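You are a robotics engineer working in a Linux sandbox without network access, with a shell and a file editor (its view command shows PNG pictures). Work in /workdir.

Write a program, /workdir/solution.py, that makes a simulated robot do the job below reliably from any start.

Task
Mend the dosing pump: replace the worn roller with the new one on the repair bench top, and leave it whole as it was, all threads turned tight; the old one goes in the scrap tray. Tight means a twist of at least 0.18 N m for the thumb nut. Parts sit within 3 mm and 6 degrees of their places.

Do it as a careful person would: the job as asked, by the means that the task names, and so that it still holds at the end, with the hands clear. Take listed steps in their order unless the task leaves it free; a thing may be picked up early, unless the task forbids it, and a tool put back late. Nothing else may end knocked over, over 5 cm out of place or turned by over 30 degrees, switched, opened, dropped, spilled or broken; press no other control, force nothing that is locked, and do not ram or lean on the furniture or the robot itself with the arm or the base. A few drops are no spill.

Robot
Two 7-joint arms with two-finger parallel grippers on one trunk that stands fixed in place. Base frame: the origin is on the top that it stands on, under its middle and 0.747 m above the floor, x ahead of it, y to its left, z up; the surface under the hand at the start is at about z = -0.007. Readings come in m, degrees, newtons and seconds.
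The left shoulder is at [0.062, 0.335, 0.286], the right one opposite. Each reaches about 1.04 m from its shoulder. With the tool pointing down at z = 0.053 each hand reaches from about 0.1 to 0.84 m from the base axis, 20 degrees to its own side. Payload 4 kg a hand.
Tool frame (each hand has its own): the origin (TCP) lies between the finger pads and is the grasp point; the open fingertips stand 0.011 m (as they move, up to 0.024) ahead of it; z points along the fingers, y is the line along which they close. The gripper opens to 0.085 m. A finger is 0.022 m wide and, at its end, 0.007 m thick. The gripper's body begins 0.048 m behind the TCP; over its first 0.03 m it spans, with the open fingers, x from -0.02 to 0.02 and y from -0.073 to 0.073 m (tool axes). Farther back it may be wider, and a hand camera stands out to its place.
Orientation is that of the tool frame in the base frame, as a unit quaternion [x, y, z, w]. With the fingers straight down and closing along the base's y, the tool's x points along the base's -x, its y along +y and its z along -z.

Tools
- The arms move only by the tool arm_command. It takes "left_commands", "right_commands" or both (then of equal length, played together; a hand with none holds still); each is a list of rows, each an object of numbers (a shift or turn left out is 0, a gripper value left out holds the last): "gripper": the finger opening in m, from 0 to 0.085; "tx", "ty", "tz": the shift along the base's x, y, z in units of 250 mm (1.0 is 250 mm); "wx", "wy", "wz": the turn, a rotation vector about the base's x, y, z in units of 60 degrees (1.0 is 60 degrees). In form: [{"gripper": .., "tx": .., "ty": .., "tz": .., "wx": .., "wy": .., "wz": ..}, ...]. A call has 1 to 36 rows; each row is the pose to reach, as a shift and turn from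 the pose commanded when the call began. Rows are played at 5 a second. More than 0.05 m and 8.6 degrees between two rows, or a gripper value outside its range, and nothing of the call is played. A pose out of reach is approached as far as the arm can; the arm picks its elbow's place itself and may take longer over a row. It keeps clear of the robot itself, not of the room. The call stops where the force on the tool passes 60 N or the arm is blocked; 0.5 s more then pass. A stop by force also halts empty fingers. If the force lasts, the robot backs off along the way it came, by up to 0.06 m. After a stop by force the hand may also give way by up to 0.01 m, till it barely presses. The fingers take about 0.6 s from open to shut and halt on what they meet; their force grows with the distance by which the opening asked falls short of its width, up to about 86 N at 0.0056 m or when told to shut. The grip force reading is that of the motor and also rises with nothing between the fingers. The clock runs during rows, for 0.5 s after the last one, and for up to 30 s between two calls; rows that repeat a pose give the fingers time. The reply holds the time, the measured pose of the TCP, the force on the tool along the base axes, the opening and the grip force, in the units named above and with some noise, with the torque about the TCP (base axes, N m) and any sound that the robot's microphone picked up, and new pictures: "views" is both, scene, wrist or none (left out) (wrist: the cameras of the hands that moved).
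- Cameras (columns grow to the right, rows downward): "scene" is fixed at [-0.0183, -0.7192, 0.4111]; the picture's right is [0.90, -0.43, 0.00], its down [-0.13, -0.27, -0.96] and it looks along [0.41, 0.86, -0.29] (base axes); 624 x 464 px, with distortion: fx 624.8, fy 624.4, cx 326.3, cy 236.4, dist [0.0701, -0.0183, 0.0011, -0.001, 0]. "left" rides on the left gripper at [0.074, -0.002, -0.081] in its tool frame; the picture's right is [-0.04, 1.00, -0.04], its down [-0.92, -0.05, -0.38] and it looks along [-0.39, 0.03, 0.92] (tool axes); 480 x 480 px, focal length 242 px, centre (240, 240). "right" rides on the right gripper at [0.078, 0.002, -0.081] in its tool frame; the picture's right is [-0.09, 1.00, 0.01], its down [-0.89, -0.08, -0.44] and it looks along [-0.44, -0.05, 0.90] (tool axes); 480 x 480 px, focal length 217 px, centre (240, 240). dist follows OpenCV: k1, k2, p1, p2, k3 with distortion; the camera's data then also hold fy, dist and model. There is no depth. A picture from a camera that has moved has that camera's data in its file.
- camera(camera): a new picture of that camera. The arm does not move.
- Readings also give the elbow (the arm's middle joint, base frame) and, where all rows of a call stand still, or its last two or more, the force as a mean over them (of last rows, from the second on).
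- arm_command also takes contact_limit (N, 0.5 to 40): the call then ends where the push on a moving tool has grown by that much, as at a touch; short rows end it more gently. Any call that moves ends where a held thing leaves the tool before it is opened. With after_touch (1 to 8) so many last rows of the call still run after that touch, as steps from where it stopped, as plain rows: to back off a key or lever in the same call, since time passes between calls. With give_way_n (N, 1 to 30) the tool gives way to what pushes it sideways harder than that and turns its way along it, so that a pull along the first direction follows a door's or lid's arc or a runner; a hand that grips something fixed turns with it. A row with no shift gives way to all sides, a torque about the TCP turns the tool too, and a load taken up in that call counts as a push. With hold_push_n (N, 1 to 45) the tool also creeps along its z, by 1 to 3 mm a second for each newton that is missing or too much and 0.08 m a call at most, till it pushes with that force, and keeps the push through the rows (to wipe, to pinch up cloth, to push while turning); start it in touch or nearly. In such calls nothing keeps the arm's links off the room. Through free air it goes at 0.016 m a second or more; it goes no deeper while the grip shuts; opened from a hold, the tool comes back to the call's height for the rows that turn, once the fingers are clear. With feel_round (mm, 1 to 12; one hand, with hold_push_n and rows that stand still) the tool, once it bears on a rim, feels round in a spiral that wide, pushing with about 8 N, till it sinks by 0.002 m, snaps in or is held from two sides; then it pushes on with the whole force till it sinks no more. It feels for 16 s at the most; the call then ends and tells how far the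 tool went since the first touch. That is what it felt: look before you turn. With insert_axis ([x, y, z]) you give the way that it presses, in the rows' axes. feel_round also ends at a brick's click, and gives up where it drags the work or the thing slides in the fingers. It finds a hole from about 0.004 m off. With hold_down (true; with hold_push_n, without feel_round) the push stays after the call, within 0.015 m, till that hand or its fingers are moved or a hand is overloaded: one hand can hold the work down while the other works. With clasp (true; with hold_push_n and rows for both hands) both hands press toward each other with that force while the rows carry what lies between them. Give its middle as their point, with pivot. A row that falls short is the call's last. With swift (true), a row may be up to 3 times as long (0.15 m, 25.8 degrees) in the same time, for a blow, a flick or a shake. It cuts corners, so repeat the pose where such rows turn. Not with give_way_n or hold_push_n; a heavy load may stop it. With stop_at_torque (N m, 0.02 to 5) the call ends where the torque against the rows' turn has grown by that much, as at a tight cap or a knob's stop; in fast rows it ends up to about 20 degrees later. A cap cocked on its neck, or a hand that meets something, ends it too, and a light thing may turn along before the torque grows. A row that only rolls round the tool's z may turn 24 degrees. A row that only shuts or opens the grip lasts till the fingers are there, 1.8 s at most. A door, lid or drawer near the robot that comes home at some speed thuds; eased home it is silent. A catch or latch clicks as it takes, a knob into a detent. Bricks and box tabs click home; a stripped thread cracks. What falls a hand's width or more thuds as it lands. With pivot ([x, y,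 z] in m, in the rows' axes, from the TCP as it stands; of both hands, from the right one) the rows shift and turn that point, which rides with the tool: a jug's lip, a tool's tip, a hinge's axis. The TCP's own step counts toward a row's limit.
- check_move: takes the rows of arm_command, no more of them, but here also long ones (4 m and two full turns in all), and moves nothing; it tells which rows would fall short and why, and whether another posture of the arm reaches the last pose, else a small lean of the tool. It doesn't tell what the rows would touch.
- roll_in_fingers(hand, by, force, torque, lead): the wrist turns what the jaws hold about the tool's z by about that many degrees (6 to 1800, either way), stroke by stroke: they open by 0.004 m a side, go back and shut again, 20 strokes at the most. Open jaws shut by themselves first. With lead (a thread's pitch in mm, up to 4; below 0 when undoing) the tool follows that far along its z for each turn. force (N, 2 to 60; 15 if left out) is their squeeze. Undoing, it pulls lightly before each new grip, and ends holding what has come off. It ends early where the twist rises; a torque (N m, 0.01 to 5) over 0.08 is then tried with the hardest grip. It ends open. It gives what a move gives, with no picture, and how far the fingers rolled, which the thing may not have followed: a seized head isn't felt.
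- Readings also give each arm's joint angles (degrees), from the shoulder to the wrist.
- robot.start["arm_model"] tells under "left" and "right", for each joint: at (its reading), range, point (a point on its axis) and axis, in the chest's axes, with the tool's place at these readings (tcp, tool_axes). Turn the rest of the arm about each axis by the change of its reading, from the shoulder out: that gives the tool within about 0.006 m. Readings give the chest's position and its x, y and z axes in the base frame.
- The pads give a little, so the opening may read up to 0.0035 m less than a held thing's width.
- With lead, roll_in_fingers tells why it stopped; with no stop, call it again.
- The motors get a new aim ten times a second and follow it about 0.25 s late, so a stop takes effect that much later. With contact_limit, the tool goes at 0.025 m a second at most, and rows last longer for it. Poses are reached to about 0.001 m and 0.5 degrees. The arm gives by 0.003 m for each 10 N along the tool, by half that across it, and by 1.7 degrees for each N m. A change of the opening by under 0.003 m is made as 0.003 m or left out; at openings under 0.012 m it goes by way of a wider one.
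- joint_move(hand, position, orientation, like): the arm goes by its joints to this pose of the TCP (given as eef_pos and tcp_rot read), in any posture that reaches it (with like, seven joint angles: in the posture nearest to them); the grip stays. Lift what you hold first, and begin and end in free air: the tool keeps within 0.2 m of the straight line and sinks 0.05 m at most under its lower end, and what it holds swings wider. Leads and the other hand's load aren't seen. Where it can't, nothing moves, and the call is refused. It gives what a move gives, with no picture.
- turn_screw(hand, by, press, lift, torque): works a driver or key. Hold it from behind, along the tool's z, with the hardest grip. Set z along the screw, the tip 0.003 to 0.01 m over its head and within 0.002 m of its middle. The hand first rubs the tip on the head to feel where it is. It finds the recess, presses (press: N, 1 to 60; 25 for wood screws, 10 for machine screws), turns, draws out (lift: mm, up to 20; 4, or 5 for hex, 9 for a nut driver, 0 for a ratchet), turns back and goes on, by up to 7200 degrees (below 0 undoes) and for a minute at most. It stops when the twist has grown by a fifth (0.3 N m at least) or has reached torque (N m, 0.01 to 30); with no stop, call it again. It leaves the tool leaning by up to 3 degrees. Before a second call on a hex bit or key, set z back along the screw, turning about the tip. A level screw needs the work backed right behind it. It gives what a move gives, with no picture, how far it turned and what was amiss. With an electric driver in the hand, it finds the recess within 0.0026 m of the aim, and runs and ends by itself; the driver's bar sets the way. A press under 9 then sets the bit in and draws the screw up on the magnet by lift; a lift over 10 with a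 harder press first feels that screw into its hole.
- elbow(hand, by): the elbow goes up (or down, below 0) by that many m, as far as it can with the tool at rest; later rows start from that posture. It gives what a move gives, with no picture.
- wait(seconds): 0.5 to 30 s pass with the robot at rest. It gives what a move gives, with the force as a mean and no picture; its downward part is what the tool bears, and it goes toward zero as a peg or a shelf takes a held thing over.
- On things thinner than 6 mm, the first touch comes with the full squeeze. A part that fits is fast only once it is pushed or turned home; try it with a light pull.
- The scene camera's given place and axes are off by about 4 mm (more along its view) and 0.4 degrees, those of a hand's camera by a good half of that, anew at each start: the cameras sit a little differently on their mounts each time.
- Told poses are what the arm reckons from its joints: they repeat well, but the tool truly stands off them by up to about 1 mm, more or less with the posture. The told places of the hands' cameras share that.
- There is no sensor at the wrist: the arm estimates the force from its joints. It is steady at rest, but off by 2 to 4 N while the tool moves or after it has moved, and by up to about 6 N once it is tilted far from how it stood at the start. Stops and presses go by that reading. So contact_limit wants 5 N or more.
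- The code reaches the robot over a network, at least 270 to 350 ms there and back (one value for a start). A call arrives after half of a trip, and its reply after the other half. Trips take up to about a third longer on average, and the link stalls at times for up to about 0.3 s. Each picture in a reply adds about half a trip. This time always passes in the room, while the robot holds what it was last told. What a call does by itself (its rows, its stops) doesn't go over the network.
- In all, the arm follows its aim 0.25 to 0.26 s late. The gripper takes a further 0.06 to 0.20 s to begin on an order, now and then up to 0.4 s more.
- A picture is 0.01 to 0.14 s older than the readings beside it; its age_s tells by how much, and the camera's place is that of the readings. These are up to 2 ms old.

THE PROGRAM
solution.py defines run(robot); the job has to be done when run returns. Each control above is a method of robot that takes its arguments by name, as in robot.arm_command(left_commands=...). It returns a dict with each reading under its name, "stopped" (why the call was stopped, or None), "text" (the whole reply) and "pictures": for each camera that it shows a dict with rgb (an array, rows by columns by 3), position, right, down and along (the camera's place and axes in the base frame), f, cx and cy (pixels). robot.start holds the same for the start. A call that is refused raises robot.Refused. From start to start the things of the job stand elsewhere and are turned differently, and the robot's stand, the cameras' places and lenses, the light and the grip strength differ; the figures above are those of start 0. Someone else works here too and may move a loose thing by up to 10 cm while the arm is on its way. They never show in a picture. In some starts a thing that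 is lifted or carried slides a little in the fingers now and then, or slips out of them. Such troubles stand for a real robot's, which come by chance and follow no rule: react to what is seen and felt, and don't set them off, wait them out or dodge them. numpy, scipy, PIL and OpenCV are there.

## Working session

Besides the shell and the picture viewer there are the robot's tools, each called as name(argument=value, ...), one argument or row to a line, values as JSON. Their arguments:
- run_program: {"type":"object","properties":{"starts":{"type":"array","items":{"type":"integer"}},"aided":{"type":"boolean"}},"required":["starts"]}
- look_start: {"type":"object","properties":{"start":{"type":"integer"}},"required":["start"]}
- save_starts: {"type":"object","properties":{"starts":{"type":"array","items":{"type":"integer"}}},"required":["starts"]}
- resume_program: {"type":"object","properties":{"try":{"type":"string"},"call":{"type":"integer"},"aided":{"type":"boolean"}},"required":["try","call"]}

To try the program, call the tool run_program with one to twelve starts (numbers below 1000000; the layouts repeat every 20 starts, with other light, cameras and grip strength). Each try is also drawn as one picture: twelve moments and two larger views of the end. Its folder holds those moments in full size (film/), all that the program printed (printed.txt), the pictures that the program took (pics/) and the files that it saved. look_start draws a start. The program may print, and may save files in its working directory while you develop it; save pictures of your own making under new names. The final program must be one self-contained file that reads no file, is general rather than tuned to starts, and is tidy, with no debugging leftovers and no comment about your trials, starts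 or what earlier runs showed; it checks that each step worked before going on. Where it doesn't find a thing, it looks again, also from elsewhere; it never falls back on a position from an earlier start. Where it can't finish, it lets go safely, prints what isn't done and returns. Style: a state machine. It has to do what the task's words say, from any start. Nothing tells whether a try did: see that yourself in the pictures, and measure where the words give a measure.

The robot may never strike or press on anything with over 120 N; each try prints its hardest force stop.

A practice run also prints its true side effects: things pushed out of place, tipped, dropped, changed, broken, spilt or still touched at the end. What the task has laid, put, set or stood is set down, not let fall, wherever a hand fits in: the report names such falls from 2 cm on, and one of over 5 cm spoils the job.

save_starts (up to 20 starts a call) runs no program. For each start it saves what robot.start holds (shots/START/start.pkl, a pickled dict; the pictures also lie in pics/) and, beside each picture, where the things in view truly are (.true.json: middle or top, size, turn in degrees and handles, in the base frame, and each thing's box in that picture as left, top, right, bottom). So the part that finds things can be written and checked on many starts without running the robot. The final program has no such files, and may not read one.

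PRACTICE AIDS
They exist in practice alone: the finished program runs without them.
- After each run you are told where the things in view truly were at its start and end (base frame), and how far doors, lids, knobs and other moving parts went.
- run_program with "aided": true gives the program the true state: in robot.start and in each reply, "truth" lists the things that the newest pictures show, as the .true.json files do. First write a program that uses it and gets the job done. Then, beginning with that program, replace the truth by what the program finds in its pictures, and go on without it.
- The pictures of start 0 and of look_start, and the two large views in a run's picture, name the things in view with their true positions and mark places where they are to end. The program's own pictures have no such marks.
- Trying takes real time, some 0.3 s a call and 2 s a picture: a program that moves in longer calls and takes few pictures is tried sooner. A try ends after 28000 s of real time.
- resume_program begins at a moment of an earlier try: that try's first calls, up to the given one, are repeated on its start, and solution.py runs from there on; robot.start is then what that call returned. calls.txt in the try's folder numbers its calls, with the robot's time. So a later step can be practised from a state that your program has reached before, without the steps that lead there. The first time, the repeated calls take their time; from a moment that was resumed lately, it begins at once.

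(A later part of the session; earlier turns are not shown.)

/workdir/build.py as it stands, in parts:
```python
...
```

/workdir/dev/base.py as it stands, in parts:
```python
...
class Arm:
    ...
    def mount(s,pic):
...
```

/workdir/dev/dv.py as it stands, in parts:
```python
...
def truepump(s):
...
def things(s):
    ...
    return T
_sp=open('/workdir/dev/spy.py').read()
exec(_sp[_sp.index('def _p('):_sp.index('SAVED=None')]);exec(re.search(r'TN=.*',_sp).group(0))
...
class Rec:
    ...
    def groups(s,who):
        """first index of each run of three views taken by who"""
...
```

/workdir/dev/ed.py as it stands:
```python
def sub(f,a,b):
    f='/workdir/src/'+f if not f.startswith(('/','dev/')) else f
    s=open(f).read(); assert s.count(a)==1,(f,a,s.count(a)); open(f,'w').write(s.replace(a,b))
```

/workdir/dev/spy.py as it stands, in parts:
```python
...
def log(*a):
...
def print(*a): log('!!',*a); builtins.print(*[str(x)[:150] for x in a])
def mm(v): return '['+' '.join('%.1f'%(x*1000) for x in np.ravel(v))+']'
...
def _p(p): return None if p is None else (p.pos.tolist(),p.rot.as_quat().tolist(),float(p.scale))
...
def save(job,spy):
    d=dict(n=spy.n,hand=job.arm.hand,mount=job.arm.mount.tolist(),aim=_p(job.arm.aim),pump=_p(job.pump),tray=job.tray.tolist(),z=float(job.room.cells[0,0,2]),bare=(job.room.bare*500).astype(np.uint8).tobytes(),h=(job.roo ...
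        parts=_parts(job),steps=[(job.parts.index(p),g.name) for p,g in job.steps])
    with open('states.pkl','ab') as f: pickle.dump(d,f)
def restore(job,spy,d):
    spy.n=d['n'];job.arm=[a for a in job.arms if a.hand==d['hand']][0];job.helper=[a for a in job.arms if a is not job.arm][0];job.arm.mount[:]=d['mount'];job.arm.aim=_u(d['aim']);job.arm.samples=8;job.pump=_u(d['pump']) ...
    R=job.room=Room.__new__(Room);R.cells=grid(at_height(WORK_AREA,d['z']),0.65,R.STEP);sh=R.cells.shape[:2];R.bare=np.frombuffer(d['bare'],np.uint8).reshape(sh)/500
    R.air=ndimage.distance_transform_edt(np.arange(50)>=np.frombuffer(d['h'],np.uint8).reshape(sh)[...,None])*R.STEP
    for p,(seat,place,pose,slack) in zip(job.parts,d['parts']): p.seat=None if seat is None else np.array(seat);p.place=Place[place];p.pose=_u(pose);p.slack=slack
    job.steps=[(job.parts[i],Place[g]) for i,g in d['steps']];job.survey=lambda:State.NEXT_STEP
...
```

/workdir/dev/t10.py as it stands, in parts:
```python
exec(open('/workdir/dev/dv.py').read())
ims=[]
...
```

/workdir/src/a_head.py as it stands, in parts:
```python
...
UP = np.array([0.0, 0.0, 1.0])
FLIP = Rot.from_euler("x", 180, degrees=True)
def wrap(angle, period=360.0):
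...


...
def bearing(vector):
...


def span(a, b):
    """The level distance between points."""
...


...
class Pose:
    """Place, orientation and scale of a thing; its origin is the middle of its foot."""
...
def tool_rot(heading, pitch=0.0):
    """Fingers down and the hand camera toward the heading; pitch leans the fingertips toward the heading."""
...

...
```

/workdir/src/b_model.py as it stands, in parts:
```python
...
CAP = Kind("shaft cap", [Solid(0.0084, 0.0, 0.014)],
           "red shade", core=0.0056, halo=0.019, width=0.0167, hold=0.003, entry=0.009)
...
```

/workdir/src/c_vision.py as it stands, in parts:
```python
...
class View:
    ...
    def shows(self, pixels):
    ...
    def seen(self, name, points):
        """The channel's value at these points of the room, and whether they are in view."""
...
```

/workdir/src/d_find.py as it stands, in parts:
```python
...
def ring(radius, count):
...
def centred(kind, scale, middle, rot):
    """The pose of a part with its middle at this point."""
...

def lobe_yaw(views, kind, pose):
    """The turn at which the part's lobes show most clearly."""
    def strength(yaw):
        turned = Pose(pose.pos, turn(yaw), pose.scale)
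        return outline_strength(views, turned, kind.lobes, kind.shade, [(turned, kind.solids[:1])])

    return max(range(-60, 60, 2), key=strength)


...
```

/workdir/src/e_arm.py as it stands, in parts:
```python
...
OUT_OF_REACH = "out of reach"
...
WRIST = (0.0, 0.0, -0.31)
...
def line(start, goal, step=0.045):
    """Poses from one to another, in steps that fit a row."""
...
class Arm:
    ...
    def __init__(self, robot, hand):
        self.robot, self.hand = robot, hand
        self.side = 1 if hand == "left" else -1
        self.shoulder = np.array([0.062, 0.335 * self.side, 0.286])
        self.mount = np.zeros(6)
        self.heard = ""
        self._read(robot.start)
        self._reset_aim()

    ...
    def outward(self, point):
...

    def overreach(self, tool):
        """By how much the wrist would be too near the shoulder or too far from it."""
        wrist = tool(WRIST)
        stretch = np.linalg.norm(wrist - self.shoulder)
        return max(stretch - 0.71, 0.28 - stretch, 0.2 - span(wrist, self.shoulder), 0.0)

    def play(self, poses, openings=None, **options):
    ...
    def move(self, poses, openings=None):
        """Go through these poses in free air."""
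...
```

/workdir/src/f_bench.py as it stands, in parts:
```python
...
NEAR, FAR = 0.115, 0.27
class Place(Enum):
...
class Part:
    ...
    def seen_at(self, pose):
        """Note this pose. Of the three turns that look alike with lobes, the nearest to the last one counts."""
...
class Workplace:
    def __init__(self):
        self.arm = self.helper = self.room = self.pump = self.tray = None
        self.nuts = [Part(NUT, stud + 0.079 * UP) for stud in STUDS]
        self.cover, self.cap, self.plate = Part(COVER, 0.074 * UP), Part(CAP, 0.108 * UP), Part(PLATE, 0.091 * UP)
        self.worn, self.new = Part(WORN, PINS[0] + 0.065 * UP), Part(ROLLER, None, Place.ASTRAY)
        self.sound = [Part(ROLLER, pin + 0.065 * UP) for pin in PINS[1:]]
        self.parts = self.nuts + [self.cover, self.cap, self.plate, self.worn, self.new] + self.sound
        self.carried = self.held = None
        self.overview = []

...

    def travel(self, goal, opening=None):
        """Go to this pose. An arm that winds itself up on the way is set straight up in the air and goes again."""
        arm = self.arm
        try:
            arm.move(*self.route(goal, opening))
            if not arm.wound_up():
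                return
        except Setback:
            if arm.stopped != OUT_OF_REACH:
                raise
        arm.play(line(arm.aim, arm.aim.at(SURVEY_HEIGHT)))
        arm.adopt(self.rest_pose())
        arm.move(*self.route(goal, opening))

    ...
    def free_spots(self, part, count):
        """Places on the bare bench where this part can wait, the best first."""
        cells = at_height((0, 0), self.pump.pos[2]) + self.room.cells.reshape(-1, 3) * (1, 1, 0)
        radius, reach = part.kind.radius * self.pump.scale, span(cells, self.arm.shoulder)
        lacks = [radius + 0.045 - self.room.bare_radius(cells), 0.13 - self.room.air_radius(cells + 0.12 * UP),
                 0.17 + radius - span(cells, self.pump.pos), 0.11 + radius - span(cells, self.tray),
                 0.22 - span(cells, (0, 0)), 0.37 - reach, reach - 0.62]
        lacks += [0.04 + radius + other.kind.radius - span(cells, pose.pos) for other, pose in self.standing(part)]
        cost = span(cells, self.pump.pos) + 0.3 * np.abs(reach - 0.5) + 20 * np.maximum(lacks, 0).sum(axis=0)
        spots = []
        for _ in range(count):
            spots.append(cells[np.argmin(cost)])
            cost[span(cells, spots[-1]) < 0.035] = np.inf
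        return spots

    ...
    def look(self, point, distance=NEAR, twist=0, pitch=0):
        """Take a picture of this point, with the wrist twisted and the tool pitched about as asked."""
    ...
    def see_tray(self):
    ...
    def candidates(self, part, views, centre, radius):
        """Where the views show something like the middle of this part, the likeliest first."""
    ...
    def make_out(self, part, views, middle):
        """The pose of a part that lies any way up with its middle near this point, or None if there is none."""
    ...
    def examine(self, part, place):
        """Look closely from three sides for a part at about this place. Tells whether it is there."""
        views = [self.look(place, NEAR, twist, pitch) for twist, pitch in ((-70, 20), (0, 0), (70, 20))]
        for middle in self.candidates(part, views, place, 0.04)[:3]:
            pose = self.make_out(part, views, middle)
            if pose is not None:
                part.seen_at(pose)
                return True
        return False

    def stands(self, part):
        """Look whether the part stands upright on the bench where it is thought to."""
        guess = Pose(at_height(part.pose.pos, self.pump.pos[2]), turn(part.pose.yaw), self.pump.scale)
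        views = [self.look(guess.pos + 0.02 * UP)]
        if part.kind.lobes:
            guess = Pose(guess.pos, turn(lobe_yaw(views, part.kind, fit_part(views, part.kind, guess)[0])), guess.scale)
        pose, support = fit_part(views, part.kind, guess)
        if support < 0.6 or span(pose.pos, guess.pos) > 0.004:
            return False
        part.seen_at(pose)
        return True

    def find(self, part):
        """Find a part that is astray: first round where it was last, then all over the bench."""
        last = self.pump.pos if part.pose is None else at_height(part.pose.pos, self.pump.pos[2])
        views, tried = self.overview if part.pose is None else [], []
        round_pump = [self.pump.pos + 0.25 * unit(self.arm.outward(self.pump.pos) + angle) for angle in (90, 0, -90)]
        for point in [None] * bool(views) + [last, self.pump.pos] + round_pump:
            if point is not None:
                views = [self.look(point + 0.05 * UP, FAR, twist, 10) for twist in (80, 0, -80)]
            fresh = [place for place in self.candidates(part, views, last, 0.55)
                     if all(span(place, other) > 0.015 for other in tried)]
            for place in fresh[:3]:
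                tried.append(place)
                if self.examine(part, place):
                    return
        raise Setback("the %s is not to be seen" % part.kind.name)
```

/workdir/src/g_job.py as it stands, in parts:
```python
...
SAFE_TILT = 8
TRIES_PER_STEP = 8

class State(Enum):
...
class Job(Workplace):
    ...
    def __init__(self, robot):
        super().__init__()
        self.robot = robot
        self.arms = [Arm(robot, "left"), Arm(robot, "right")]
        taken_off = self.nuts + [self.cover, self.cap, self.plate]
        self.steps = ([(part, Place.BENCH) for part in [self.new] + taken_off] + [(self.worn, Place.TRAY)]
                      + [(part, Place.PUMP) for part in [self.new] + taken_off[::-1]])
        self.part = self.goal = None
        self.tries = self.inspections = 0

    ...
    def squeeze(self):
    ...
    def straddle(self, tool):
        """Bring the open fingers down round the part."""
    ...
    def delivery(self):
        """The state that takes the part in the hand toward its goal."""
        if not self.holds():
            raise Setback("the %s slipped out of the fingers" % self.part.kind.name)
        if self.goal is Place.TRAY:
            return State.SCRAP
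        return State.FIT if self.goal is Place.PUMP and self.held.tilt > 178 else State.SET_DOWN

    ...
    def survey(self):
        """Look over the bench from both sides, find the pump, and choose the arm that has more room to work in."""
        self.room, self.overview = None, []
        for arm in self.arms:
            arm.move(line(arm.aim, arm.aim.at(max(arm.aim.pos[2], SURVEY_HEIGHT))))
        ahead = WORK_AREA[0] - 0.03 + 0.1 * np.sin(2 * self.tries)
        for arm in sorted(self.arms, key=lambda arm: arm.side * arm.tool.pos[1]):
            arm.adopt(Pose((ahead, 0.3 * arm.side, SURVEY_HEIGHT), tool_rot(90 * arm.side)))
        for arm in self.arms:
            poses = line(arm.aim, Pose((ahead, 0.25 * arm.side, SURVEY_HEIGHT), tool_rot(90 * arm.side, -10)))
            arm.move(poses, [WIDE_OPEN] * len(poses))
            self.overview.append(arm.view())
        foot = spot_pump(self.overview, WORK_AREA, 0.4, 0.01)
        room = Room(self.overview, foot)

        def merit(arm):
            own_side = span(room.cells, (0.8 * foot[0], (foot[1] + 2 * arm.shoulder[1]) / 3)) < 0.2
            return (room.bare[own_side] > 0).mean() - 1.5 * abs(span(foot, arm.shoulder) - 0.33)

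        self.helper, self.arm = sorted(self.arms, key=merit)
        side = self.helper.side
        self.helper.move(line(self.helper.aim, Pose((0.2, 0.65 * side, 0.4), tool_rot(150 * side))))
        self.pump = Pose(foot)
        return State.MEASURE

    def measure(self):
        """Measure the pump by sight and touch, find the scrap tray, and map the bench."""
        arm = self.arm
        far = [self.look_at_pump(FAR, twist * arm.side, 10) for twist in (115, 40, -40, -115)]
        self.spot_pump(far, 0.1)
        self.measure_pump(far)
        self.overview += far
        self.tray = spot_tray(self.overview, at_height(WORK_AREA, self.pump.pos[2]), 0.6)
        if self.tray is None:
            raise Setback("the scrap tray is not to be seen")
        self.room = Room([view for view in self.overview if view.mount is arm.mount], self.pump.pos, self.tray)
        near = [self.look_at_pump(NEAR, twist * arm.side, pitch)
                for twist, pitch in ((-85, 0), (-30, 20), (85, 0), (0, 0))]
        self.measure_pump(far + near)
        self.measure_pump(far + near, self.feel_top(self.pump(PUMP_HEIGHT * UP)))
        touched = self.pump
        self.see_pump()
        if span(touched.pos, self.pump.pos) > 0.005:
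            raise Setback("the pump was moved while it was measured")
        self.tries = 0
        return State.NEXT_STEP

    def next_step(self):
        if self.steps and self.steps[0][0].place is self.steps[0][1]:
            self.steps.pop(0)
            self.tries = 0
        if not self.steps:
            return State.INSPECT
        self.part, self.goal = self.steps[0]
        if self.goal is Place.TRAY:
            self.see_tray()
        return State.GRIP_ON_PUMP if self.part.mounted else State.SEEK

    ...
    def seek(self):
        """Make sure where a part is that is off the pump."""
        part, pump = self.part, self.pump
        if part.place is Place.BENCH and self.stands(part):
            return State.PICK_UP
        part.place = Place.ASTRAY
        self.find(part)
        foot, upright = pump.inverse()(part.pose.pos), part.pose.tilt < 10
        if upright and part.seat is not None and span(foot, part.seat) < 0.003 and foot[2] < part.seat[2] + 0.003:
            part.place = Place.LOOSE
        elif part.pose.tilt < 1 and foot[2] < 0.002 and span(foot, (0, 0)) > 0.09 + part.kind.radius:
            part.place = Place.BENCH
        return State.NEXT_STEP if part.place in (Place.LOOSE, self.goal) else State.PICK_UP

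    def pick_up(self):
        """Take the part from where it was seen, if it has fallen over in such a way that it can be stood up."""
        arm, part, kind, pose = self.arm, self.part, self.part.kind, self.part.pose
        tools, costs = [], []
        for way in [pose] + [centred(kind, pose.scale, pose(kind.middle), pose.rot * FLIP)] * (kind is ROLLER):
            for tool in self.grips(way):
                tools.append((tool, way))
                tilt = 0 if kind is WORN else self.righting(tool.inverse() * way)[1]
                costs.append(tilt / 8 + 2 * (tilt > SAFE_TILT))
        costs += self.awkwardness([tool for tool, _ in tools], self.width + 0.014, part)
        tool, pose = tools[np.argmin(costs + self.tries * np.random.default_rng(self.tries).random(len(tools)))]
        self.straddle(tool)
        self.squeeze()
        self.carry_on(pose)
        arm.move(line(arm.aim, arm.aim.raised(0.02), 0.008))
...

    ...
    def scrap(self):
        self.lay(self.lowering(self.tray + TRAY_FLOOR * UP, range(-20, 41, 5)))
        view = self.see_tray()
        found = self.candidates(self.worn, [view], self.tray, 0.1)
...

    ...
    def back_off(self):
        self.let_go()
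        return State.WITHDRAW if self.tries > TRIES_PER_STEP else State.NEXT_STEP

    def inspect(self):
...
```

View /workdir/pics/m.png

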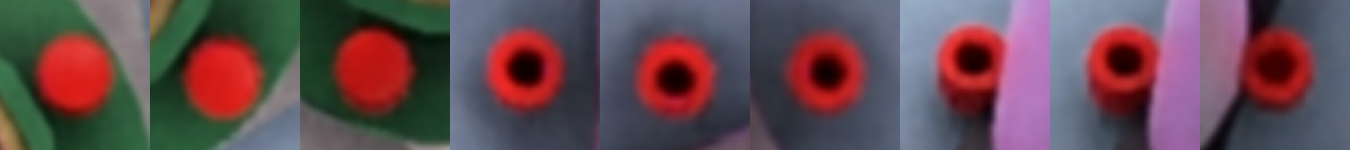

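```bash
cd /workdir && cat > /tmp/e.py <<'EOF'
exec(open('/workdir/dev/ed.py').read())
sub('d_find.py','''def lobe_yaw(''','''def flipped(kind, pose):
    return centred(kind, pose.scale, pose(kind.middle), pose.rot * FLIP)


def cap_way_up(views, pose):
    """The cap's outline fits either way round. Its foot is the end in which the dark mouth of the bore shows."""
    def facing(view, way):
        ray = view.position - way(CAP.middle)
        return way.axis @ ray / np.linalg.norm(ray)

    view, way = max(((view, way) for view in views for way in (pose, flipped(CAP, pose))), key=lambda v: facing(*v))
    mouth, rim = (np.median(view.seen(CAP.shade, way(ring(r, 12) + CAP.height * UP))[0]) for r in (0.0015, 0.0062))
    return flipped(CAP, way) if mouth < 0.75 * rim else way


def lobe_yaw(''')
sub('g_job.py','''[centred(kind, pose.scale, pose(kind.middle), pose.rot * FLIP)]''','''[flipped(kind, pose)]''')
sub('f_bench.py','''            if pose is not None:
                part.seen_at(pose)
                return True
''','''            if pose is not None:
                if part is self.cap and pose.tilt > 45:
                    end_on = wrap(bearing(pose.axis) - self.arm.outward(middle), 180)
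                    views.append(self.look(middle, NEAR, round(end_on), 50))
                part.seen_at(cap_way_up(views, pose) if part is self.cap else pose)
                return True
''')
sub('f_bench.py','''        if support < 0.6 or span(pose.pos, guess.pos) > 0.004:
''','''        if part is self.cap:
            pose = cap_way_up(views, pose)
        if support < 0.6 or span(pose.pos, guess.pos) > 0.004 or pose.tilt > 90:
''')
sub('f_bench.py','''            if arm.stopped != OUT_OF_REACH:
''','''            if arm.stopped != OUT_OF_REACH and "robot's body" not in arm.stopped:
''')
sub('f_bench.py','''        self.arm = self.helper = self.room =''','''        self.lead = self.arm = self.helper = self.room =''')
sub('f_bench.py','''    def travel(self, goal''','''    def work_with(self, arm):
        """Let this arm do the work from now on, with the other out of its way."""
        if arm is not self.arm:
            self.travel(self.arm.parked)
            self.arm, self.helper = arm, self.arm

    def travel(self, goal''')
sub('f_bench.py','''            if point is not None:
                views = [''','''            if point is not None:
                self.work_with(self.arm_for(point))
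                views = [''')
sub('f_bench.py','''                     if all(span(place, other) > 0.015 for other in tried)]
            for place in fresh[:3]:
                tried.append(place)
''','''                     if self.arm_for(place).strain(place) < 0.1 and all(span(place, other) > 0.015 for other in tried)]
            for place in fresh[:3]:
                tried.append(place)
                self.work_with(self.arm_for(place))
''')
sub('f_bench.py','''    def work_with(self''','''    def arm_for(self, place):
        """The leading arm, unless only the other one gets at this place well."""
        return min((self.arm, self.helper), key=lambda arm: arm.strain(place) + 0.04 * (arm is not self.lead))

    def work_with(self''')
sub('f_bench.py','''        radius, reach = part.kind.radius * self.pump.scale, span(cells, self.arm.shoulder)''','''        radius, reach = part.kind.radius * self.pump.scale, span(cells, self.lead.shoulder)''')
sub('f_bench.py','''0.37 - reach, reach - 0.62]''','''0.37 - reach, reach - 0.62,
                 np.abs(span(cells, self.arm.shoulder) - 0.5) - 0.13]''')
sub('e_arm.py','''        self.mount = np.zeros(6)
''','''        self.parked = Pose((0.2, 0.65 * self.side, 0.4), tool_rot(150 * self.side))
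        self.mount = np.zeros(6)
''')
sub('e_arm.py','''    def overreach(self, tool):
        """By how much the wrist would be too near the shoulder or too far from it."""
        wrist = tool(WRIST)
        stretch = np.linalg.norm(wrist - self.shoulder)
        return max(stretch - 0.71, 0.28 - stretch, 0.2 - span(wrist, self.shoulder), 0.0)
''','''    def strain(self, place):
        """How far this place on the bench lies outside the ring in which the arm works at ease."""
        return max(abs(span(place, self.shoulder) - 0.51) - 0.26, 0.0)

    def overreach(self, tool):
        """By how much the hand would be too near the shoulder or too far from it."""
        wrist = tool(WRIST)
        stretch = np.linalg.norm(wrist - self.shoulder)
        return max(stretch - 0.71, 0.28 - stretch, 0.2 - span([wrist, tool.pos], self.shoulder).min(), 0.0)
''')
sub('g_job.py','''        side = self.helper.side
        self.helper.move(line(self.helper.aim, Pose((0.2, 0.65 * side, 0.4), tool_rot(150 * side))))
        self.pump = Pose(foot)
''','''        self.helper.move(line(self.helper.aim, self.helper.parked))
        self.lead, self.pump = self.arm, Pose(foot)
''')
sub('g_job.py','''        self.part, self.goal = self.steps[0]
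        if self.goal''','''        self.part, self.goal = self.steps[0]
        if self.part.place is not Place.ASTRAY:
            self.work_with(self.lead if self.part.mounted else self.arm_for(self.part.pose.pos))
        if self.goal''')
sub('g_job.py','''        if self.goal is Place.TRAY:
            self.see_tray()
''','''        if self.goal is Place.TRAY and self.arm is self.lead:
            self.see_tray()
''')
sub('g_job.py','''        if self.goal is Place.TRAY:
            return State.SCRAP
''','''        if self.arm is not self.lead:
            return State.SET_DOWN
        if self.goal is Place.TRAY:
            return State.SCRAP
''')
sub('dev/spy.py',"job.helper=[","job.lead=job.arm;job.helper=[")
sub('dev/spy.py',"d=dict(n=spy.n,hand=job.arm.hand,mount=job.arm.mount.tolist(),aim=_p(job.arm.aim)","d=dict(n=spy.n,hand=job.lead.hand,mount=job.lead.mount.tolist(),aim=_p(job.lead.aim)")
EOF
python3 /tmp/e.py; cat > /tmp/t.py <<'EOF'
exec(open('/workdir/dev/dv.py').read())
R=Rec('021_start42')
for i in R.groups('examine'):
    job=R.job(i);p=job.part;vs=[R.view(i+k) for k in range(3)];place=vs[1].tool((0.045,0,NEAR))
    for m in job.candidates(p,vs,place,0.04)[:1]:
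        pose=job.make_out(p,vs,m)
        print(i,mm(m),pose and cap_way_up(vs,pose).tilt)
for s in range(20):
    T=things(s);r=[t['centre'] for t in T if t['name']=='roller' and t['centre'][2]<0.04];tr=[t.get('centre',t.get('top')) for t in T if 'scrap' in t['name']];p=truepump(s).pos
    f=lambda x:'%.2f/%.2f'%(span(x,(.062,.335)),span(x,(.062,-.335)))
    print(s,'pump',f(p),'roller',r and f(r[0]),'tray',tr and f(tr[0]))
EOF
python3 /tmp/t.py
```

```text
6 [340.2 -36.3 70.8] 0.7267234274293535
14 [513.2 -68.2 3.7] 179.99997565621982
21 [495.5 -125.9 3.7] 4.0623838444593844e-05
28 [372.5 -24.9 102.8] None
32 [64.8 274.9 3.7] 179.9999213786184
0 pump 0.51/0.31 roller 0.63/0.38 tray 0.34/0.59
1 pump 0.60/0.59 roller 0.32/0.51 tray 0.74/0.76
2 pump 0.51/0.46 roller 0.29/0.41 tray 0.69/0.68
3 pump 0.50/0.34 roller 0.67/0.40 tray 0.34/0.60
4 pump 0.50/0.34 roller 0.44/0.24 tray 0.24/0.49
5 pump 0.55/0.62 roller 0.59/0.47 tray 0.72/0.79
6 pump 0.57/0.59 roller 0.45/0.48 tray 0.80/0.81
7 pump 0.56/0.55 roller 0.40/0.49 tray 0.69/0.75
8 pump 0.54/0.53 roller 0.64/0.62 tray 0.54/0.31
9 pump 0.58/0.61 roller 0.63/0.44 tray 0.80/0.74
10 pump 0.57/0.53 roller 0.45/0.64 tray 0.77/0.82
11 pump 0.52/0.63 roller 0.43/0.51 tray 0.81/0.86
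12 pump 0.59/0.55 roller 0.39/0.60 tray 0.80/0.83
13 pump 0.54/0.57 roller 0.34/0.47 tray 0.79/0.77
14 pump 0.55/0.54 roller 0.49/0.43 tray 0.70/0.78
15 pump 0.61/0.50 roller 0.60/0.64 tray 0.41/0.33
16 pump 0.56/0.42 roller 0.56/0.68 tray 0.46/0.28
17 pump 0.56/0.55 roller 0.68/0.53 tray 0.45/0.27
18 pump 0.55/0.55 roller 0.72/0.65 tray 0.44/0.35
19 pump 0.58/0.54 roller 0.81/0.80 tray 0.41/0.40
```

```bash
cd /workdir && cat > /tmp/e.py <<'EOF'
exec(open('/workdir/dev/ed.py').read())
sub('g_job.py','range(-20, 41, 5)))\n        view = self.see_tray()','range(-20, 56, 5)))\n        view = self.see_tray()')
sub('g_job.py','self.tries = self.inspections = 0','self.tries = self.misses = self.inspections = 0')
sub('g_job.py','''        tool, pose = tools[np.argmin(costs + self.tries * np.random.default_rng(self.tries).random(len(tools)))]
        self.straddle(tool)
        self.squeeze()
''','''        tool, pose = tools[np.argmin(costs + self.misses * np.random.default_rng(self.misses).random(len(tools)))]
        self.misses += 1
        self.straddle(tool)
        self.squeeze()
        self.misses = 0
''')
sub('g_job.py','''        """Take the part from where it was seen, if it has fallen over in such a way that it can be stood up."""''','''        """Take the part from where it was seen, in a grip that can stand it up. After a miss the grip is varied."""''')
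sub('g_job.py','''        if not self.steps:
            return State.INSPECT
''','''        if not self.steps:
            return State.INSPECT
        if self.tries > TRIES_PER_STEP:
            return State.WITHDRAW
''')
sub('g_job.py','''        return State.WITHDRAW if self.tries > TRIES_PER_STEP else State.NEXT_STEP
''','''        return State.NEXT_STEP
''')
sub('g_job.py','''        part.place = Place.BENCH
        return State.NEXT_STEP

    def scrap''','''        part.place = Place.BENCH
        self.tries += 1
        return State.NEXT_STEP

    def scrap''')
sub('g_job.py','TRIES_PER_STEP = 8','TRIES_PER_STEP = 12')
EOF
python3 /tmp/e.py; cat > dev/tw.py <<'EOF'
def print(*a): log('!!',*a)
def tweak(job,spy):
    job.unsnap=lambda:State.HOLD_DOWN
EOF
python3 build.py dev/tw.py
```

```text
1650 lines
```

run_program(
  starts=[51,56,43,48],
  aided=true,
)

```text
start 51: the program ran to its end; ended at 902 s after 250 calls; force stops 0; side effects: none; picture: runs/022_start51/film.png
truly, at the start (base frame, m): roller middle [0.394, 0.055, 0.012], turned -15.0 degrees; roller middle [0.505, 0.081, 0.076], turned -172.0 degrees; roller middle [0.549, 0.086, 0.076], turned -172.0 degrees; rotor plate middle [0.525, 0.102, 0.097], turned -172.0 degrees; pump cover middle [0.527, 0.085, 0.098], turned -172.0 degrees; shaft cap middle [0.526, 0.096, 0.113], turned -172.0 degrees; thumb nut middle [0.534, 0.034, 0.098], turned 102.0 degrees; thumb nut middle [0.575, 0.134, 0.097], turned -172.0 degrees; thumb nut middle [0.468, 0.12, 0.097], turned -172.0 degrees; worn roller middle [0.522, 0.121, 0.076], turned -172.0 degrees; head scrap top [0.824, 0.059, 0.003], turned -156.0 degrees; leaflet middle [0.464, -0.196, 0.134], turned -165.0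 degrees; pump body middle [0.525, 0.098, 0.057], turned -172.0 degrees
truly, at the end (base frame, m): roller middle [0.394, 0.055, 0.012], turned -15.0 degrees; roller middle [0.505, 0.08, 0.076], turned -172.0 degrees; roller middle [0.548, 0.086, 0.076], turned -172.0 degrees; rotor plate middle [0.524, 0.102, 0.097], turned -172.0 degrees; pump cover middle [0.266, -0.022, 0.026], turned 156.0 degrees; shaft cap middle [0.525, 0.096, 0.113], turned -172.0 degrees; thumb nut middle [0.561, 0.301, 0.02], turned 41.0 degrees; thumb nut middle [0.451, 0.29, 0.02], turned 113.0 degrees; thumb nut middle [0.662, 0.25, 0.02], turned 116.0 degrees; worn roller middle [0.521, 0.121, 0.076], turned -172.0 degrees; head scrap top [0.824, 0.059, 0.003], turned -156.0 degrees; pump body middle [0.524, 0.097, 0.057], turned -172.0 degrees; brass piston middle [0.376, -0.794, 0.022], turned 6.0 degrees; leaflet middle [0.464, -0.196, 0.134], turned -165.0 degrees

start 56: the program ran to its end; ended at 1248 s after 368 calls; force stops 0; side effects: none; picture: runs/022_start56/film.png
truly, at the start (base frame, m): roller middle [0.577, 0.109, 0.003], turned 142.0 degrees; roller middle [0.436, -0.085, 0.066], turned 6.0 degrees; roller middle [0.393, -0.089, 0.066], turned 6.0 degrees; rotor plate middle [0.416, -0.106, 0.086], turned 6.0 degrees; pump cover middle [0.414, -0.088, 0.088], turned 6.0 degrees; shaft cap middle [0.416, -0.099, 0.102], turned 6.0 degrees; thumb nut middle [0.409, -0.039, 0.088], turned -141.0 degrees; thumb nut middle [0.366, -0.136, 0.087], turned 6.0 degrees; thumb nut middle [0.472, -0.124, 0.087], turned 6.0 degrees; worn roller middle [0.418, -0.124, 0.066], turned 6.0 degrees; head scrap top [0.203, -0.098, -0.005], turned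 -24.0 degrees; leaflet middle [0.306, 0.13, 0.118], turned -1.0 degrees; pump body middle [0.416, -0.101, 0.047], turned 6.0 degrees; scrap tray middle [0.203, -0.098, 0.005], turned -24.0 degrees
truly, at the end (base frame, m): roller middle [0.415, -0.126, 0.066], turned -119.0 degrees; roller middle [0.433, -0.088, 0.066], turned 5.0 degrees; roller middle [0.39, -0.091, 0.066], turned 5.0 degrees; rotor plate middle [0.413, -0.108, 0.086], turned 5.0 degrees; pump cover middle [0.412, -0.09, 0.088], turned 5.0 degrees; shaft cap middle [0.413, -0.102, 0.102], turned 80.0 degrees; thumb nut middle [0.407, -0.041, 0.087], turned -101.0 degrees; thumb nut middle [0.362, -0.137, 0.087], turned 44.0 degrees; thumb nut middle [0.468, -0.128, 0.087], turned 52.0 degrees; worn roller middle [0.199, -0.104, 0.007], turned -31.0 degrees; head scrap top [0.203, -0.098, -0.005], turned -24.0 degrees; pump body middle [0.413, -0.103, 0.047], turned 5.0 degrees; leaflet middle [0.306, 0.13, 0.118], turned -1.0 degrees; leaflet middle [0.421, 0.533, 0.118], turned -172.0 degrees; scrap tray middle [0.203, -0.098, 0.005], turned -24.0 degrees

start 43: the program ran to its end; ended at 1290 s after 378 calls; force stops 0; side effects: none; picture: runs/022_start43/film.png
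truly, at the start (base frame, m): roller middle [0.446, -0.209, 0.003], turned -161.0 degrees; roller middle [0.319, -0.119, 0.069], turned -78.0 degrees; roller middle [0.309, -0.075, 0.069], turned -78.0 degrees; rotor plate middle [0.295, -0.101, 0.09], turned -78.0 degrees; pump cover middle [0.313, -0.097, 0.092], turned -78.0 degrees; shaft cap middle [0.301, -0.1, 0.107], turned -78.0 degrees; thumb nut middle [0.364, -0.086, 0.091], turned -78.0 degrees; thumb nut middle [0.258, -0.052, 0.092], turned -62.0 degrees; thumb nut middle [0.282, -0.161, 0.091], turned -78.0 degrees; worn roller middle [0.276, -0.105, 0.069], turned -78.0 degrees; head scrap top [0.363, 0.187, -0.006], turned -110.0 degrees; leaflet middle [0.599, -0.005, 0.13], turned -81.0 degrees; scrap tray middle [0.363, 0.187, 0.005], turned -110.0 degrees; pump body middle [0.3, -0.1, 0.049], turned -78.0 degrees
truly, at the end (base frame, m): roller middle [0.278, -0.107, 0.069], turned -169.0 degrees; roller middle [0.32, -0.122, 0.069], turned -79.0 degrees; roller middle [0.312, -0.077, 0.069], turned -79.0 degrees; rotor plate middle [0.298, -0.103, 0.09], turned -79.0 degrees; pump cover middle [0.315, -0.1, 0.092], turned -79.0 degrees; shaft cap middle [0.303, -0.102, 0.107], turned 1.0 degrees; thumb nut middle [0.366, -0.09, 0.091], turned -32.0 degrees; thumb nut middle [0.261, -0.054, 0.091], turned 3.0 degrees; thumb nut middle [0.283, -0.163, 0.091], turned -41.0 degrees; worn roller middle [0.366, 0.192, 0.007], turned -30.0 degrees; head scrap top [0.363, 0.187, -0.006], turned -110.0 degrees; pump body middle [0.302, -0.102, 0.049], turned -79.0 degrees; leaflet middle [0.599, -0.005, 0.13], turned -81.0 degrees; scrap tray middle [0.363, 0.187, 0.005], turned -110.0 degrees

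start 48: the program ran to its end; ended at 1267 s after 373 calls; force stops 0; side effects: none; picture: runs/022_start48/film.png
truly, at the start (base frame, m): roller middle [0.593, -0.021, 0.008], turned 143.0 degrees; roller middle [0.502, -0.004, 0.07], turned -9.0 degrees; roller middle [0.46, 0.002, 0.07], turned -9.0 degrees; rotor plate middle [0.478, -0.019, 0.09], turned -9.0 degrees; pump cover middle [0.481, -0.002, 0.091], turned -9.0 degrees; shaft cap middle [0.479, -0.013, 0.105], turned -9.0 degrees; thumb nut middle [0.489, 0.046, 0.09], turned -9.0 degrees; thumb nut middle [0.423, -0.034, 0.091], turned -125.0 degrees; thumb nut middle [0.526, -0.051, 0.091], turned 140.0 degrees; worn roller middle [0.475, -0.037, 0.07], turned -9.0 degrees; head scrap top [0.31, -0.15, -0.001], turned -37.0 degrees; leaflet middle [0.456, 0.218, 0.135], turned 9.0 degrees; pump body middle [0.479, -0.014, 0.051], turned -9.0 degrees; scrap tray middle [0.31, -0.15, 0.01], turned -37.0 degrees
truly, at the end (base frame, m): roller middle [0.476, -0.036, 0.07], turned -168.0 degrees; roller middle [0.503, -0.004, 0.07], turned -10.0 degrees; roller middle [0.462, 0.003, 0.07], turned -10.0 degrees; rotor plate middle [0.48, -0.018, 0.09], turned -10.0 degrees; pump cover middle [0.483, -0.001, 0.091], turned -10.0 degrees; shaft cap middle [0.48, -0.012, 0.105], turned 63.0 degrees; thumb nut middle [0.491, 0.047, 0.09], turned -139.0 degrees; thumb nut middle [0.424, -0.033, 0.09], turned 116.0 degrees; thumb nut middle [0.526, -0.051, 0.09], turned -13.0 degrees; worn roller middle [0.296, -0.157, 0.012], turned -53.0 degrees; head scrap top [0.31, -0.15, -0.001], turned -37.0 degrees; pump body middle [0.48, -0.014, 0.051], turned -10.0 degrees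; scrap tray middle [0.31, -0.15, 0.01], turned -37.0 degrees; leaflet middle [0.473, 0.625, 0.135], turned -163.0 degrees; leaflet middle [0.456, 0.218, 0.135], turned 9.0 degrees
```

```bash
cd /workdir && cat > sn.sh <<'EOF'
#!/bin/bash
for r in "$@"; do echo "== $r adopt $(grep -c adopt runs/$r/log.txt) $(grep '^#' runs/$r/log.txt | tail -1)"; grep -E "^!!|Error|stopped|out of reach|thud|crack|wiggle|feel_round|twist<" runs/$r/log.txt | grep -v "tighten" | cut -c1-150 | head -${N:-14}; done
EOF
chmod +x sn.sh; ./sn.sh $(cd runs; ls -d 022*)
```

```text
== 022_start43 adopt 2 # WITHDRAW thumb nut call 377 real 2485
  213 wiggle<work_in<fit 14 t691 [303.2 -102.5 121.1] h43.3 p0 w20.4 g57 F[1 -1 5] T0.06 q32,21,-14,123,8,37,-8 e-3 
  215 feel_round<work_in<fit 5 t710 [302.7 -101.7 121.1] h42.3 p0 w20.4 g57 F[0 -1 7] T-0.01 q32,21,-14,123,8,37,-9 e-3  the right tool went since the
  217 twist<work_in<fit 36 t718 [302.3 -102.5 120.8] h36.3 p0 w20.4 g57 F[2 0 2] T0.01 q33,21,-12,123,7,37,-14 e-3 stopped in row 33 (right hand): the
!! FIT: the rotor plate does not go onto its seat
  265 wiggle<work_in<fit 14 t818 [303.1 -102.4 144.1] h44.0 p0 w33.6 g71 F[1 -2 7] T-0.15 q29,18,-17,121,8,42,-7 e-3 
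  267 feel_round<work_in<fit 5 t829 [301.8 -102.4 125.1] h48.1 p0 w33.6 g71 F[-2 -2 1] T-0.17 q29,20,-17,122,10,38,-5 e-4 stopped in row 5 (right hand
!! The pump is mended and the worn roller is scrapped.
== 022_start48 adopt 3 # WITHDRAW thumb nut call 372 real 1769
  218 wiggle<work_in<fit 14 t712 [479.0 -14.1 134.2] h37.3 p0 w19.2 g46 F[-1 4 -0] T-0.05 q53,40,27,86,-20,59,16 e7 
!! PICK_UP: the fingers did not get the shaft cap
!! The pump is mended and the worn roller is scrapped.
== 022_start51 adopt 2 # WITHDRAW shaft cap call 249 real 1329
  138 hold_down 36 t536 [641.7 -73.6 278.9] h-54.8 p-33 w0.0 g38 F[0 1 -2] T-0.03 q10,67,2,6,-36,118,-78 e-9  right hand out of reach, approached as f
!! HOLD_DOWN: the right arm stopped on its way: out of reach
  147 hold_down 36 t566 [638.4 -66.7 277.7] h-53.7 p-32 w0.0 g38 F[0 -0 -1] T0.14 q10,67,-7,8,-26,116,-77 e-10  right hand out of reach, approached as
!! HOLD_DOWN: the right arm stopped on its way: out of reach
  156 hold_down 36 t595 [640.1 -68.8 278.2] h-54.1 p-33 w0.0 g37 F[1 -1 -3] T0.16 q10,69,-11,3,-23,119,-79 e-10  right hand out of reach, approached a
!! HOLD_DOWN: the right arm stopped on its way: out of reach
  165 hold_down 36 t624 [639.4 -65.9 277.1] h-53.9 p-33 w0.0 g37 F[1 -1 -4] T0.18 q10,68,-12,5,-22,118,-78 e-10  right hand out of reach, approached a
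!! HOLD_DOWN: the right arm stopped on its way: out of reach
  174 hold_down 36 t653 [640.0 -68.4 279.7] h-54.0 p-33 w0.0 g37 F[1 0 -2] T0.11 q10,68,-12,5,-23,118,-78 e-10  right hand out of reach, approached as
!! HOLD_DOWN: the right arm stopped on its way: out of reach
  183 hold_down 36 t682 [639.4 -67.3 278.0] h-54.2 p-33 w0.0 g38 F[-1 0 -2] T0.03 q10,68,-16,4,-18,118,-79 e-10  right hand out of reach, approached a
!! HOLD_DOWN: the right arm stopped on its way: out of reach
  192 hold_down 36 t711 [639.3 -67.6 278.5] h-54.0 p-33 w0.0 g37 F[1 -1 -4] T0.18 q10,67,-17,7,-17,116,-78 e-10  right hand out of reach, approached a
!! HOLD_DOWN: the right arm stopped on its way: out of reach
== 022_start56 adopt 2 # WITHDRAW thumb nut call 367 real 1862
  220 wiggle<work_in<fit 14 t684 [412.7 -102.4 131.5] h33.6 p0 w19.8 g55 F[-1 -2 0] T0.06 q31,27,-2,107,2,46,-0 e-1 
  265 wiggle<work_in<fit 14 t772 [362.6 -137.5 130.2] h33.2 p0 w24.0 g54 F[1 -1 -1] T0.14 q28,22,-6,118,3,41,-2 e-2 
  335 wiggle<work_in<fit 14 t1081 [408.0 -41.2 129.8] h40.6 p0 w23.7 g54 F[-1 -1 1] T0.05 q35,31,-6,100,4,49,-3 e-2 
!! The pump is mended and the worn roller is scrapped.
```

```bash
cd /workdir && wc -l src/*.py && cat src/a_head.py src/b_model.py
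```

```text
  148 src/a_head.py
   58 src/b_model.py
  195 src/c_vision.py
  162 src/d_find.py
  147 src/e_arm.py
  339 src/f_bench.py
  520 src/g_job.py
 1569 total
"""Mend the dosing pump: swap the worn roller for the new one and put the pump together again.

One arm does the work, guided by its hand camera and by touch; the other holds the pump down where need be. Lengths are
in m and angles in degrees. The sizes of the pump and its parts are those of a pump of scale 1; its place, height, turn
and scale are measured before the work begins.
"""
from copy import copy
from enum import Enum, auto

import cv2
import numpy as np
from scipy import ndimage
from scipy.optimize import least_squares
from scipy.spatial.transform import Rotation as Rot


# ----------------------------------------------------------------------------------------------------------------------
# Geometry
# ----------------------------------------------------------------------------------------------------------------------

UP = np.array([0.0, 0.0, 1.0])
FLIP = Rot.from_euler("x", 180, degrees=True)


def wrap(angle, period=360.0):
    return (angle + period / 2) % period - period / 2


def unit(angle):
    """The level unit vector with this bearing."""
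    return np.array([np.cos(np.radians(angle)), np.sin(np.radians(angle)), 0.0])


def bearing(vector):
    return float(np.degrees(np.arctan2(vector[1], vector[0])))


def span(a, b):
    """The level distance between points."""
    return np.linalg.norm(np.asarray(a)[..., :2] - np.asarray(b)[..., :2], axis=-1)


def at_height(point, z):
    return np.array([point[0], point[1], z])


def ramp(value, low, high):
    return np.clip((value - low) / (high - low), 0.0, 1.0)


def turn(yaw):
    return Rot.from_euler("z", yaw, degrees=True)


def grid(centre, radius, step):
    """Points on a level square round the centre, as rows by columns by 3."""
    ticks = np.arange(-radius, radius + step / 2, step)
    x, y = np.meshgrid(ticks, ticks, indexing="ij")
    return np.stack([x, y, 0 * x], axis=-1) + centre


class Pose:
    """Place, orientation and scale of a thing; its origin is the middle of its foot."""

    def __init__(self, pos, rot=None, scale=1.0):
        self.pos = np.array(pos, float)
        self.rot = Rot.identity() if rot is None else rot
        self.scale = scale
        self.axes = self.rot.as_matrix()

    def __call__(self, points):
        return self.pos + self.scale * np.asarray(points) @ self.axes.T

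    def __mul__(self, inner):
        return Pose(self(inner.pos), self.rot * inner.rot, self.scale * inner.scale)

    def inverse(self):
        return Pose(-self.pos @ self.axes / self.scale, self.rot.inv(), 1 / self.scale)

    def at(self, height):
        return Pose(at_height(self.pos, height), self.rot, self.scale)

    def raised(self, by):
        return self.at(self.pos[2] + by)

    def turned(self, by):
        return Pose(self.pos, turn(by) * self.rot, self.scale)

    @property
    def axis(self):
        return self.axes[:, 2]

    @property
    def yaw(self):
        return bearing(self.axes[:, 0])

    @property
    def tilt(self):
        return float(np.degrees(np.arccos(np.clip(self.axis[2], -1, 1))))


class Solid:
    """An upright cylinder at a, or the hull of two equal ones at a and b."""

    def __init__(self, radius, low, high, a=(0.0, 0.0), b=None):
        self.radius, self.low, self.high = radius, low, high
        self.a = np.array(a[:2], float)
        self.b = self.a if b is None else np.array(b[:2], float)
        angles = np.linspace(0, 2 * np.pi, 72 if radius > 0.03 else 28, endpoint=False)
        ring = radius * np.c_[np.cos(angles), np.sin(angles), 0 * angles]
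        ends = [self.a] if b is None else [self.a, self.b]
        self.corners = np.vstack([ring + at_height(end, z) for end in ends for z in (low, high)])

    def distance(self, points):
        line = self.b - self.a
        share = np.clip((points[..., :2] - self.a) @ line / max(line @ line, 1e-12), 0, 1)
        aside = span(points, self.a + share[..., None] * line) - self.radius
        above = np.maximum(points[..., 2] - self.high, self.low - points[..., 2])
        return np.hypot(np.maximum(aside, 0), np.maximum(above, 0)) + np.minimum(np.maximum(aside, above), 0)


def distance_to(things, points):
    """The distance from each point to the nearest of these things, each a pose with its solids."""
    local = [(pose.scale, pose.inverse()(points), solids) for pose, solids in things]
    return np.min([scale * solid.distance(places) for scale, places, solids in local for solid in solids], axis=0)


def tool_rot(heading, pitch=0.0):
    """Fingers down and the hand camera toward the heading; pitch leans the fingertips toward the heading."""
    return Rot.from_euler("ZXY", [heading, 180.0, pitch], degrees=True)


def tool_pitch(tool):
    return float(np.degrees(np.arcsin(tool.axes[2, 0])))


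def tool_at(point, anchor, heading, pitch=0.0):
    """The pose of the tool that brings the anchor, a place in the tool frame, to this point."""
    rot = tool_rot(heading, pitch)
    return Pose(point - rot.apply(anchor), rot)


def fingertip(opening):
    """How far the fingertips stand ahead of the TCP at this opening."""
    link = 0.0571
    return 0.0245 - link + np.sqrt(link ** 2 - (opening / 2 - 0.005) ** 2)


# ----------------------------------------------------------------------------------------------------------------------
# The pump and its parts. The pump's x points from its shaft toward the tube's ends.
# ----------------------------------------------------------------------------------------------------------------------

STUDS = [0.063 * unit(angle) for angle in (180, 60, -60)]
PINS = [0.0255 * unit(angle) for angle in (0, 120, -120)]
DECK = [Solid(0.0731, 0.0555, 0.0608)]
TUBE_ENDS = [Solid(0.0033, 0.0678, 0.0688, (0.068, side * 0.0215), (0.0837, side * 0.0215)) for side in (1, -1)]
FITTINGS = ([Solid(0.006, 0.061, 0.074, (0.057, side * 0.0215), (0.063, side * 0.0215)) for side in (1, -1)]
            + [Solid(0.004, 0.063, 0.093, stud) for stud in STUDS])
PUMP_BODY = ([Solid(0.074, 0.0, 0.061), Solid(0.048, 0.0, 0.07), Solid(0.004, 0.0, 0.117)] + TUBE_ENDS + FITTINGS
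             + [Solid(0.02, 0.0, 0.05, (0.046, y), (-0.046, -y)) for y in (0.046, -0.046)]
             + [Solid(0.003, 0.0, 0.097, pin) for pin in PINS])
PUMP_BULK = [Solid(0.08, 0.0, 0.095), Solid(0.05, 0.0, 0.128)]
PRESS_SPOTS = [0.066 * unit(angle) + DECK[0].high * UP for angle in (40, 135, -135, -40)]
PUMP_HEIGHT = 0.127
PUMP_RADIUS = 0.118
NUT_TOP = 0.041
THREAD_LEAD = 0.001
THREAD_LENGTH = 0.007
TRAY_BULK = Solid(0.07, 0.0, 0.032)
TRAY_FLOOR = 0.004


class Kind:
    """What the parts of one kind look like and how they are held.

    The fingers hold a part by its top end, with their tips at the height hold over its foot. Entry is the way from the
    first touch of its pin to its seat. Its shade shows at the radius core from its middle, and no more at the radius
    halo. A part with lobes has three of them; the others are round.
    """

    def __init__(self, name, solids, shade, core, halo, width, hold, entry, lobes=(), contrast=20.0, lying_tilt=90):
        self.name, self.solids, self.lobes = name, list(solids) + list(lobes), list(lobes)
        self.shade, self.core, self.halo, self.contrast = shade, core, halo, contrast
        self.width, self.hold, self.entry, self.lying_tilt = width, hold, entry, lying_tilt
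        self.corners = np.vstack([solid.corners for solid in self.solids])
        self.height = self.corners[:, 2].max()
        self.middle = UP * (solids[0].low + solids[0].high) / 2
        self.radius = np.linalg.norm(self.corners - self.middle, axis=1).max()


NUT = Kind("thumb nut", [Solid(0.01235, 0.028, 0.0387), Solid(0.006, 0.0, 0.028)],
           "dark shade", core=0.005, halo=0.04, width=0.0244, hold=0.03, entry=0.007, lying_tilt=77)
COVER = Kind("cover", [Solid(0.0486, 0.0, 0.028), Solid(0.0168, 0.028, 0.053)],
             "haze shade", core=0.042, halo=0.055, width=0.0332, hold=0.038, entry=0.019, contrast=2.0,
             lobes=[Solid(0.009, 0.001, 0.005, stud) for stud in STUDS])
CAP = Kind("shaft cap", [Solid(0.0084, 0.0, 0.014)],
           "red shade", core=0.0056, halo=0.019, width=0.0167, hold=0.003, entry=0.009)
PLATE = Kind("rotor plate", [Solid(0.0102, 0.0, 0.016)],
             "blue shade", core=0.007, halo=0.042, width=0.0204, hold=0.008, entry=0.026,
             lobes=[Solid(0.0075, 0.0, 0.004, pin) for pin in PINS] + [Solid(0.004, 0.0, 0.004, b=pin) for pin in PINS])
ROLLER = Kind("roller", [Solid(0.0099, 0.0, 0.0255)],
              "pale shade", core=0.007, halo=0.024, width=0.0194, hold=0.014, entry=0.032)
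WORN = Kind("worn roller", ROLLER.solids,
            "orange shade", core=0.007, halo=0.024, width=0.0194, hold=0.014, entry=0.032)
```

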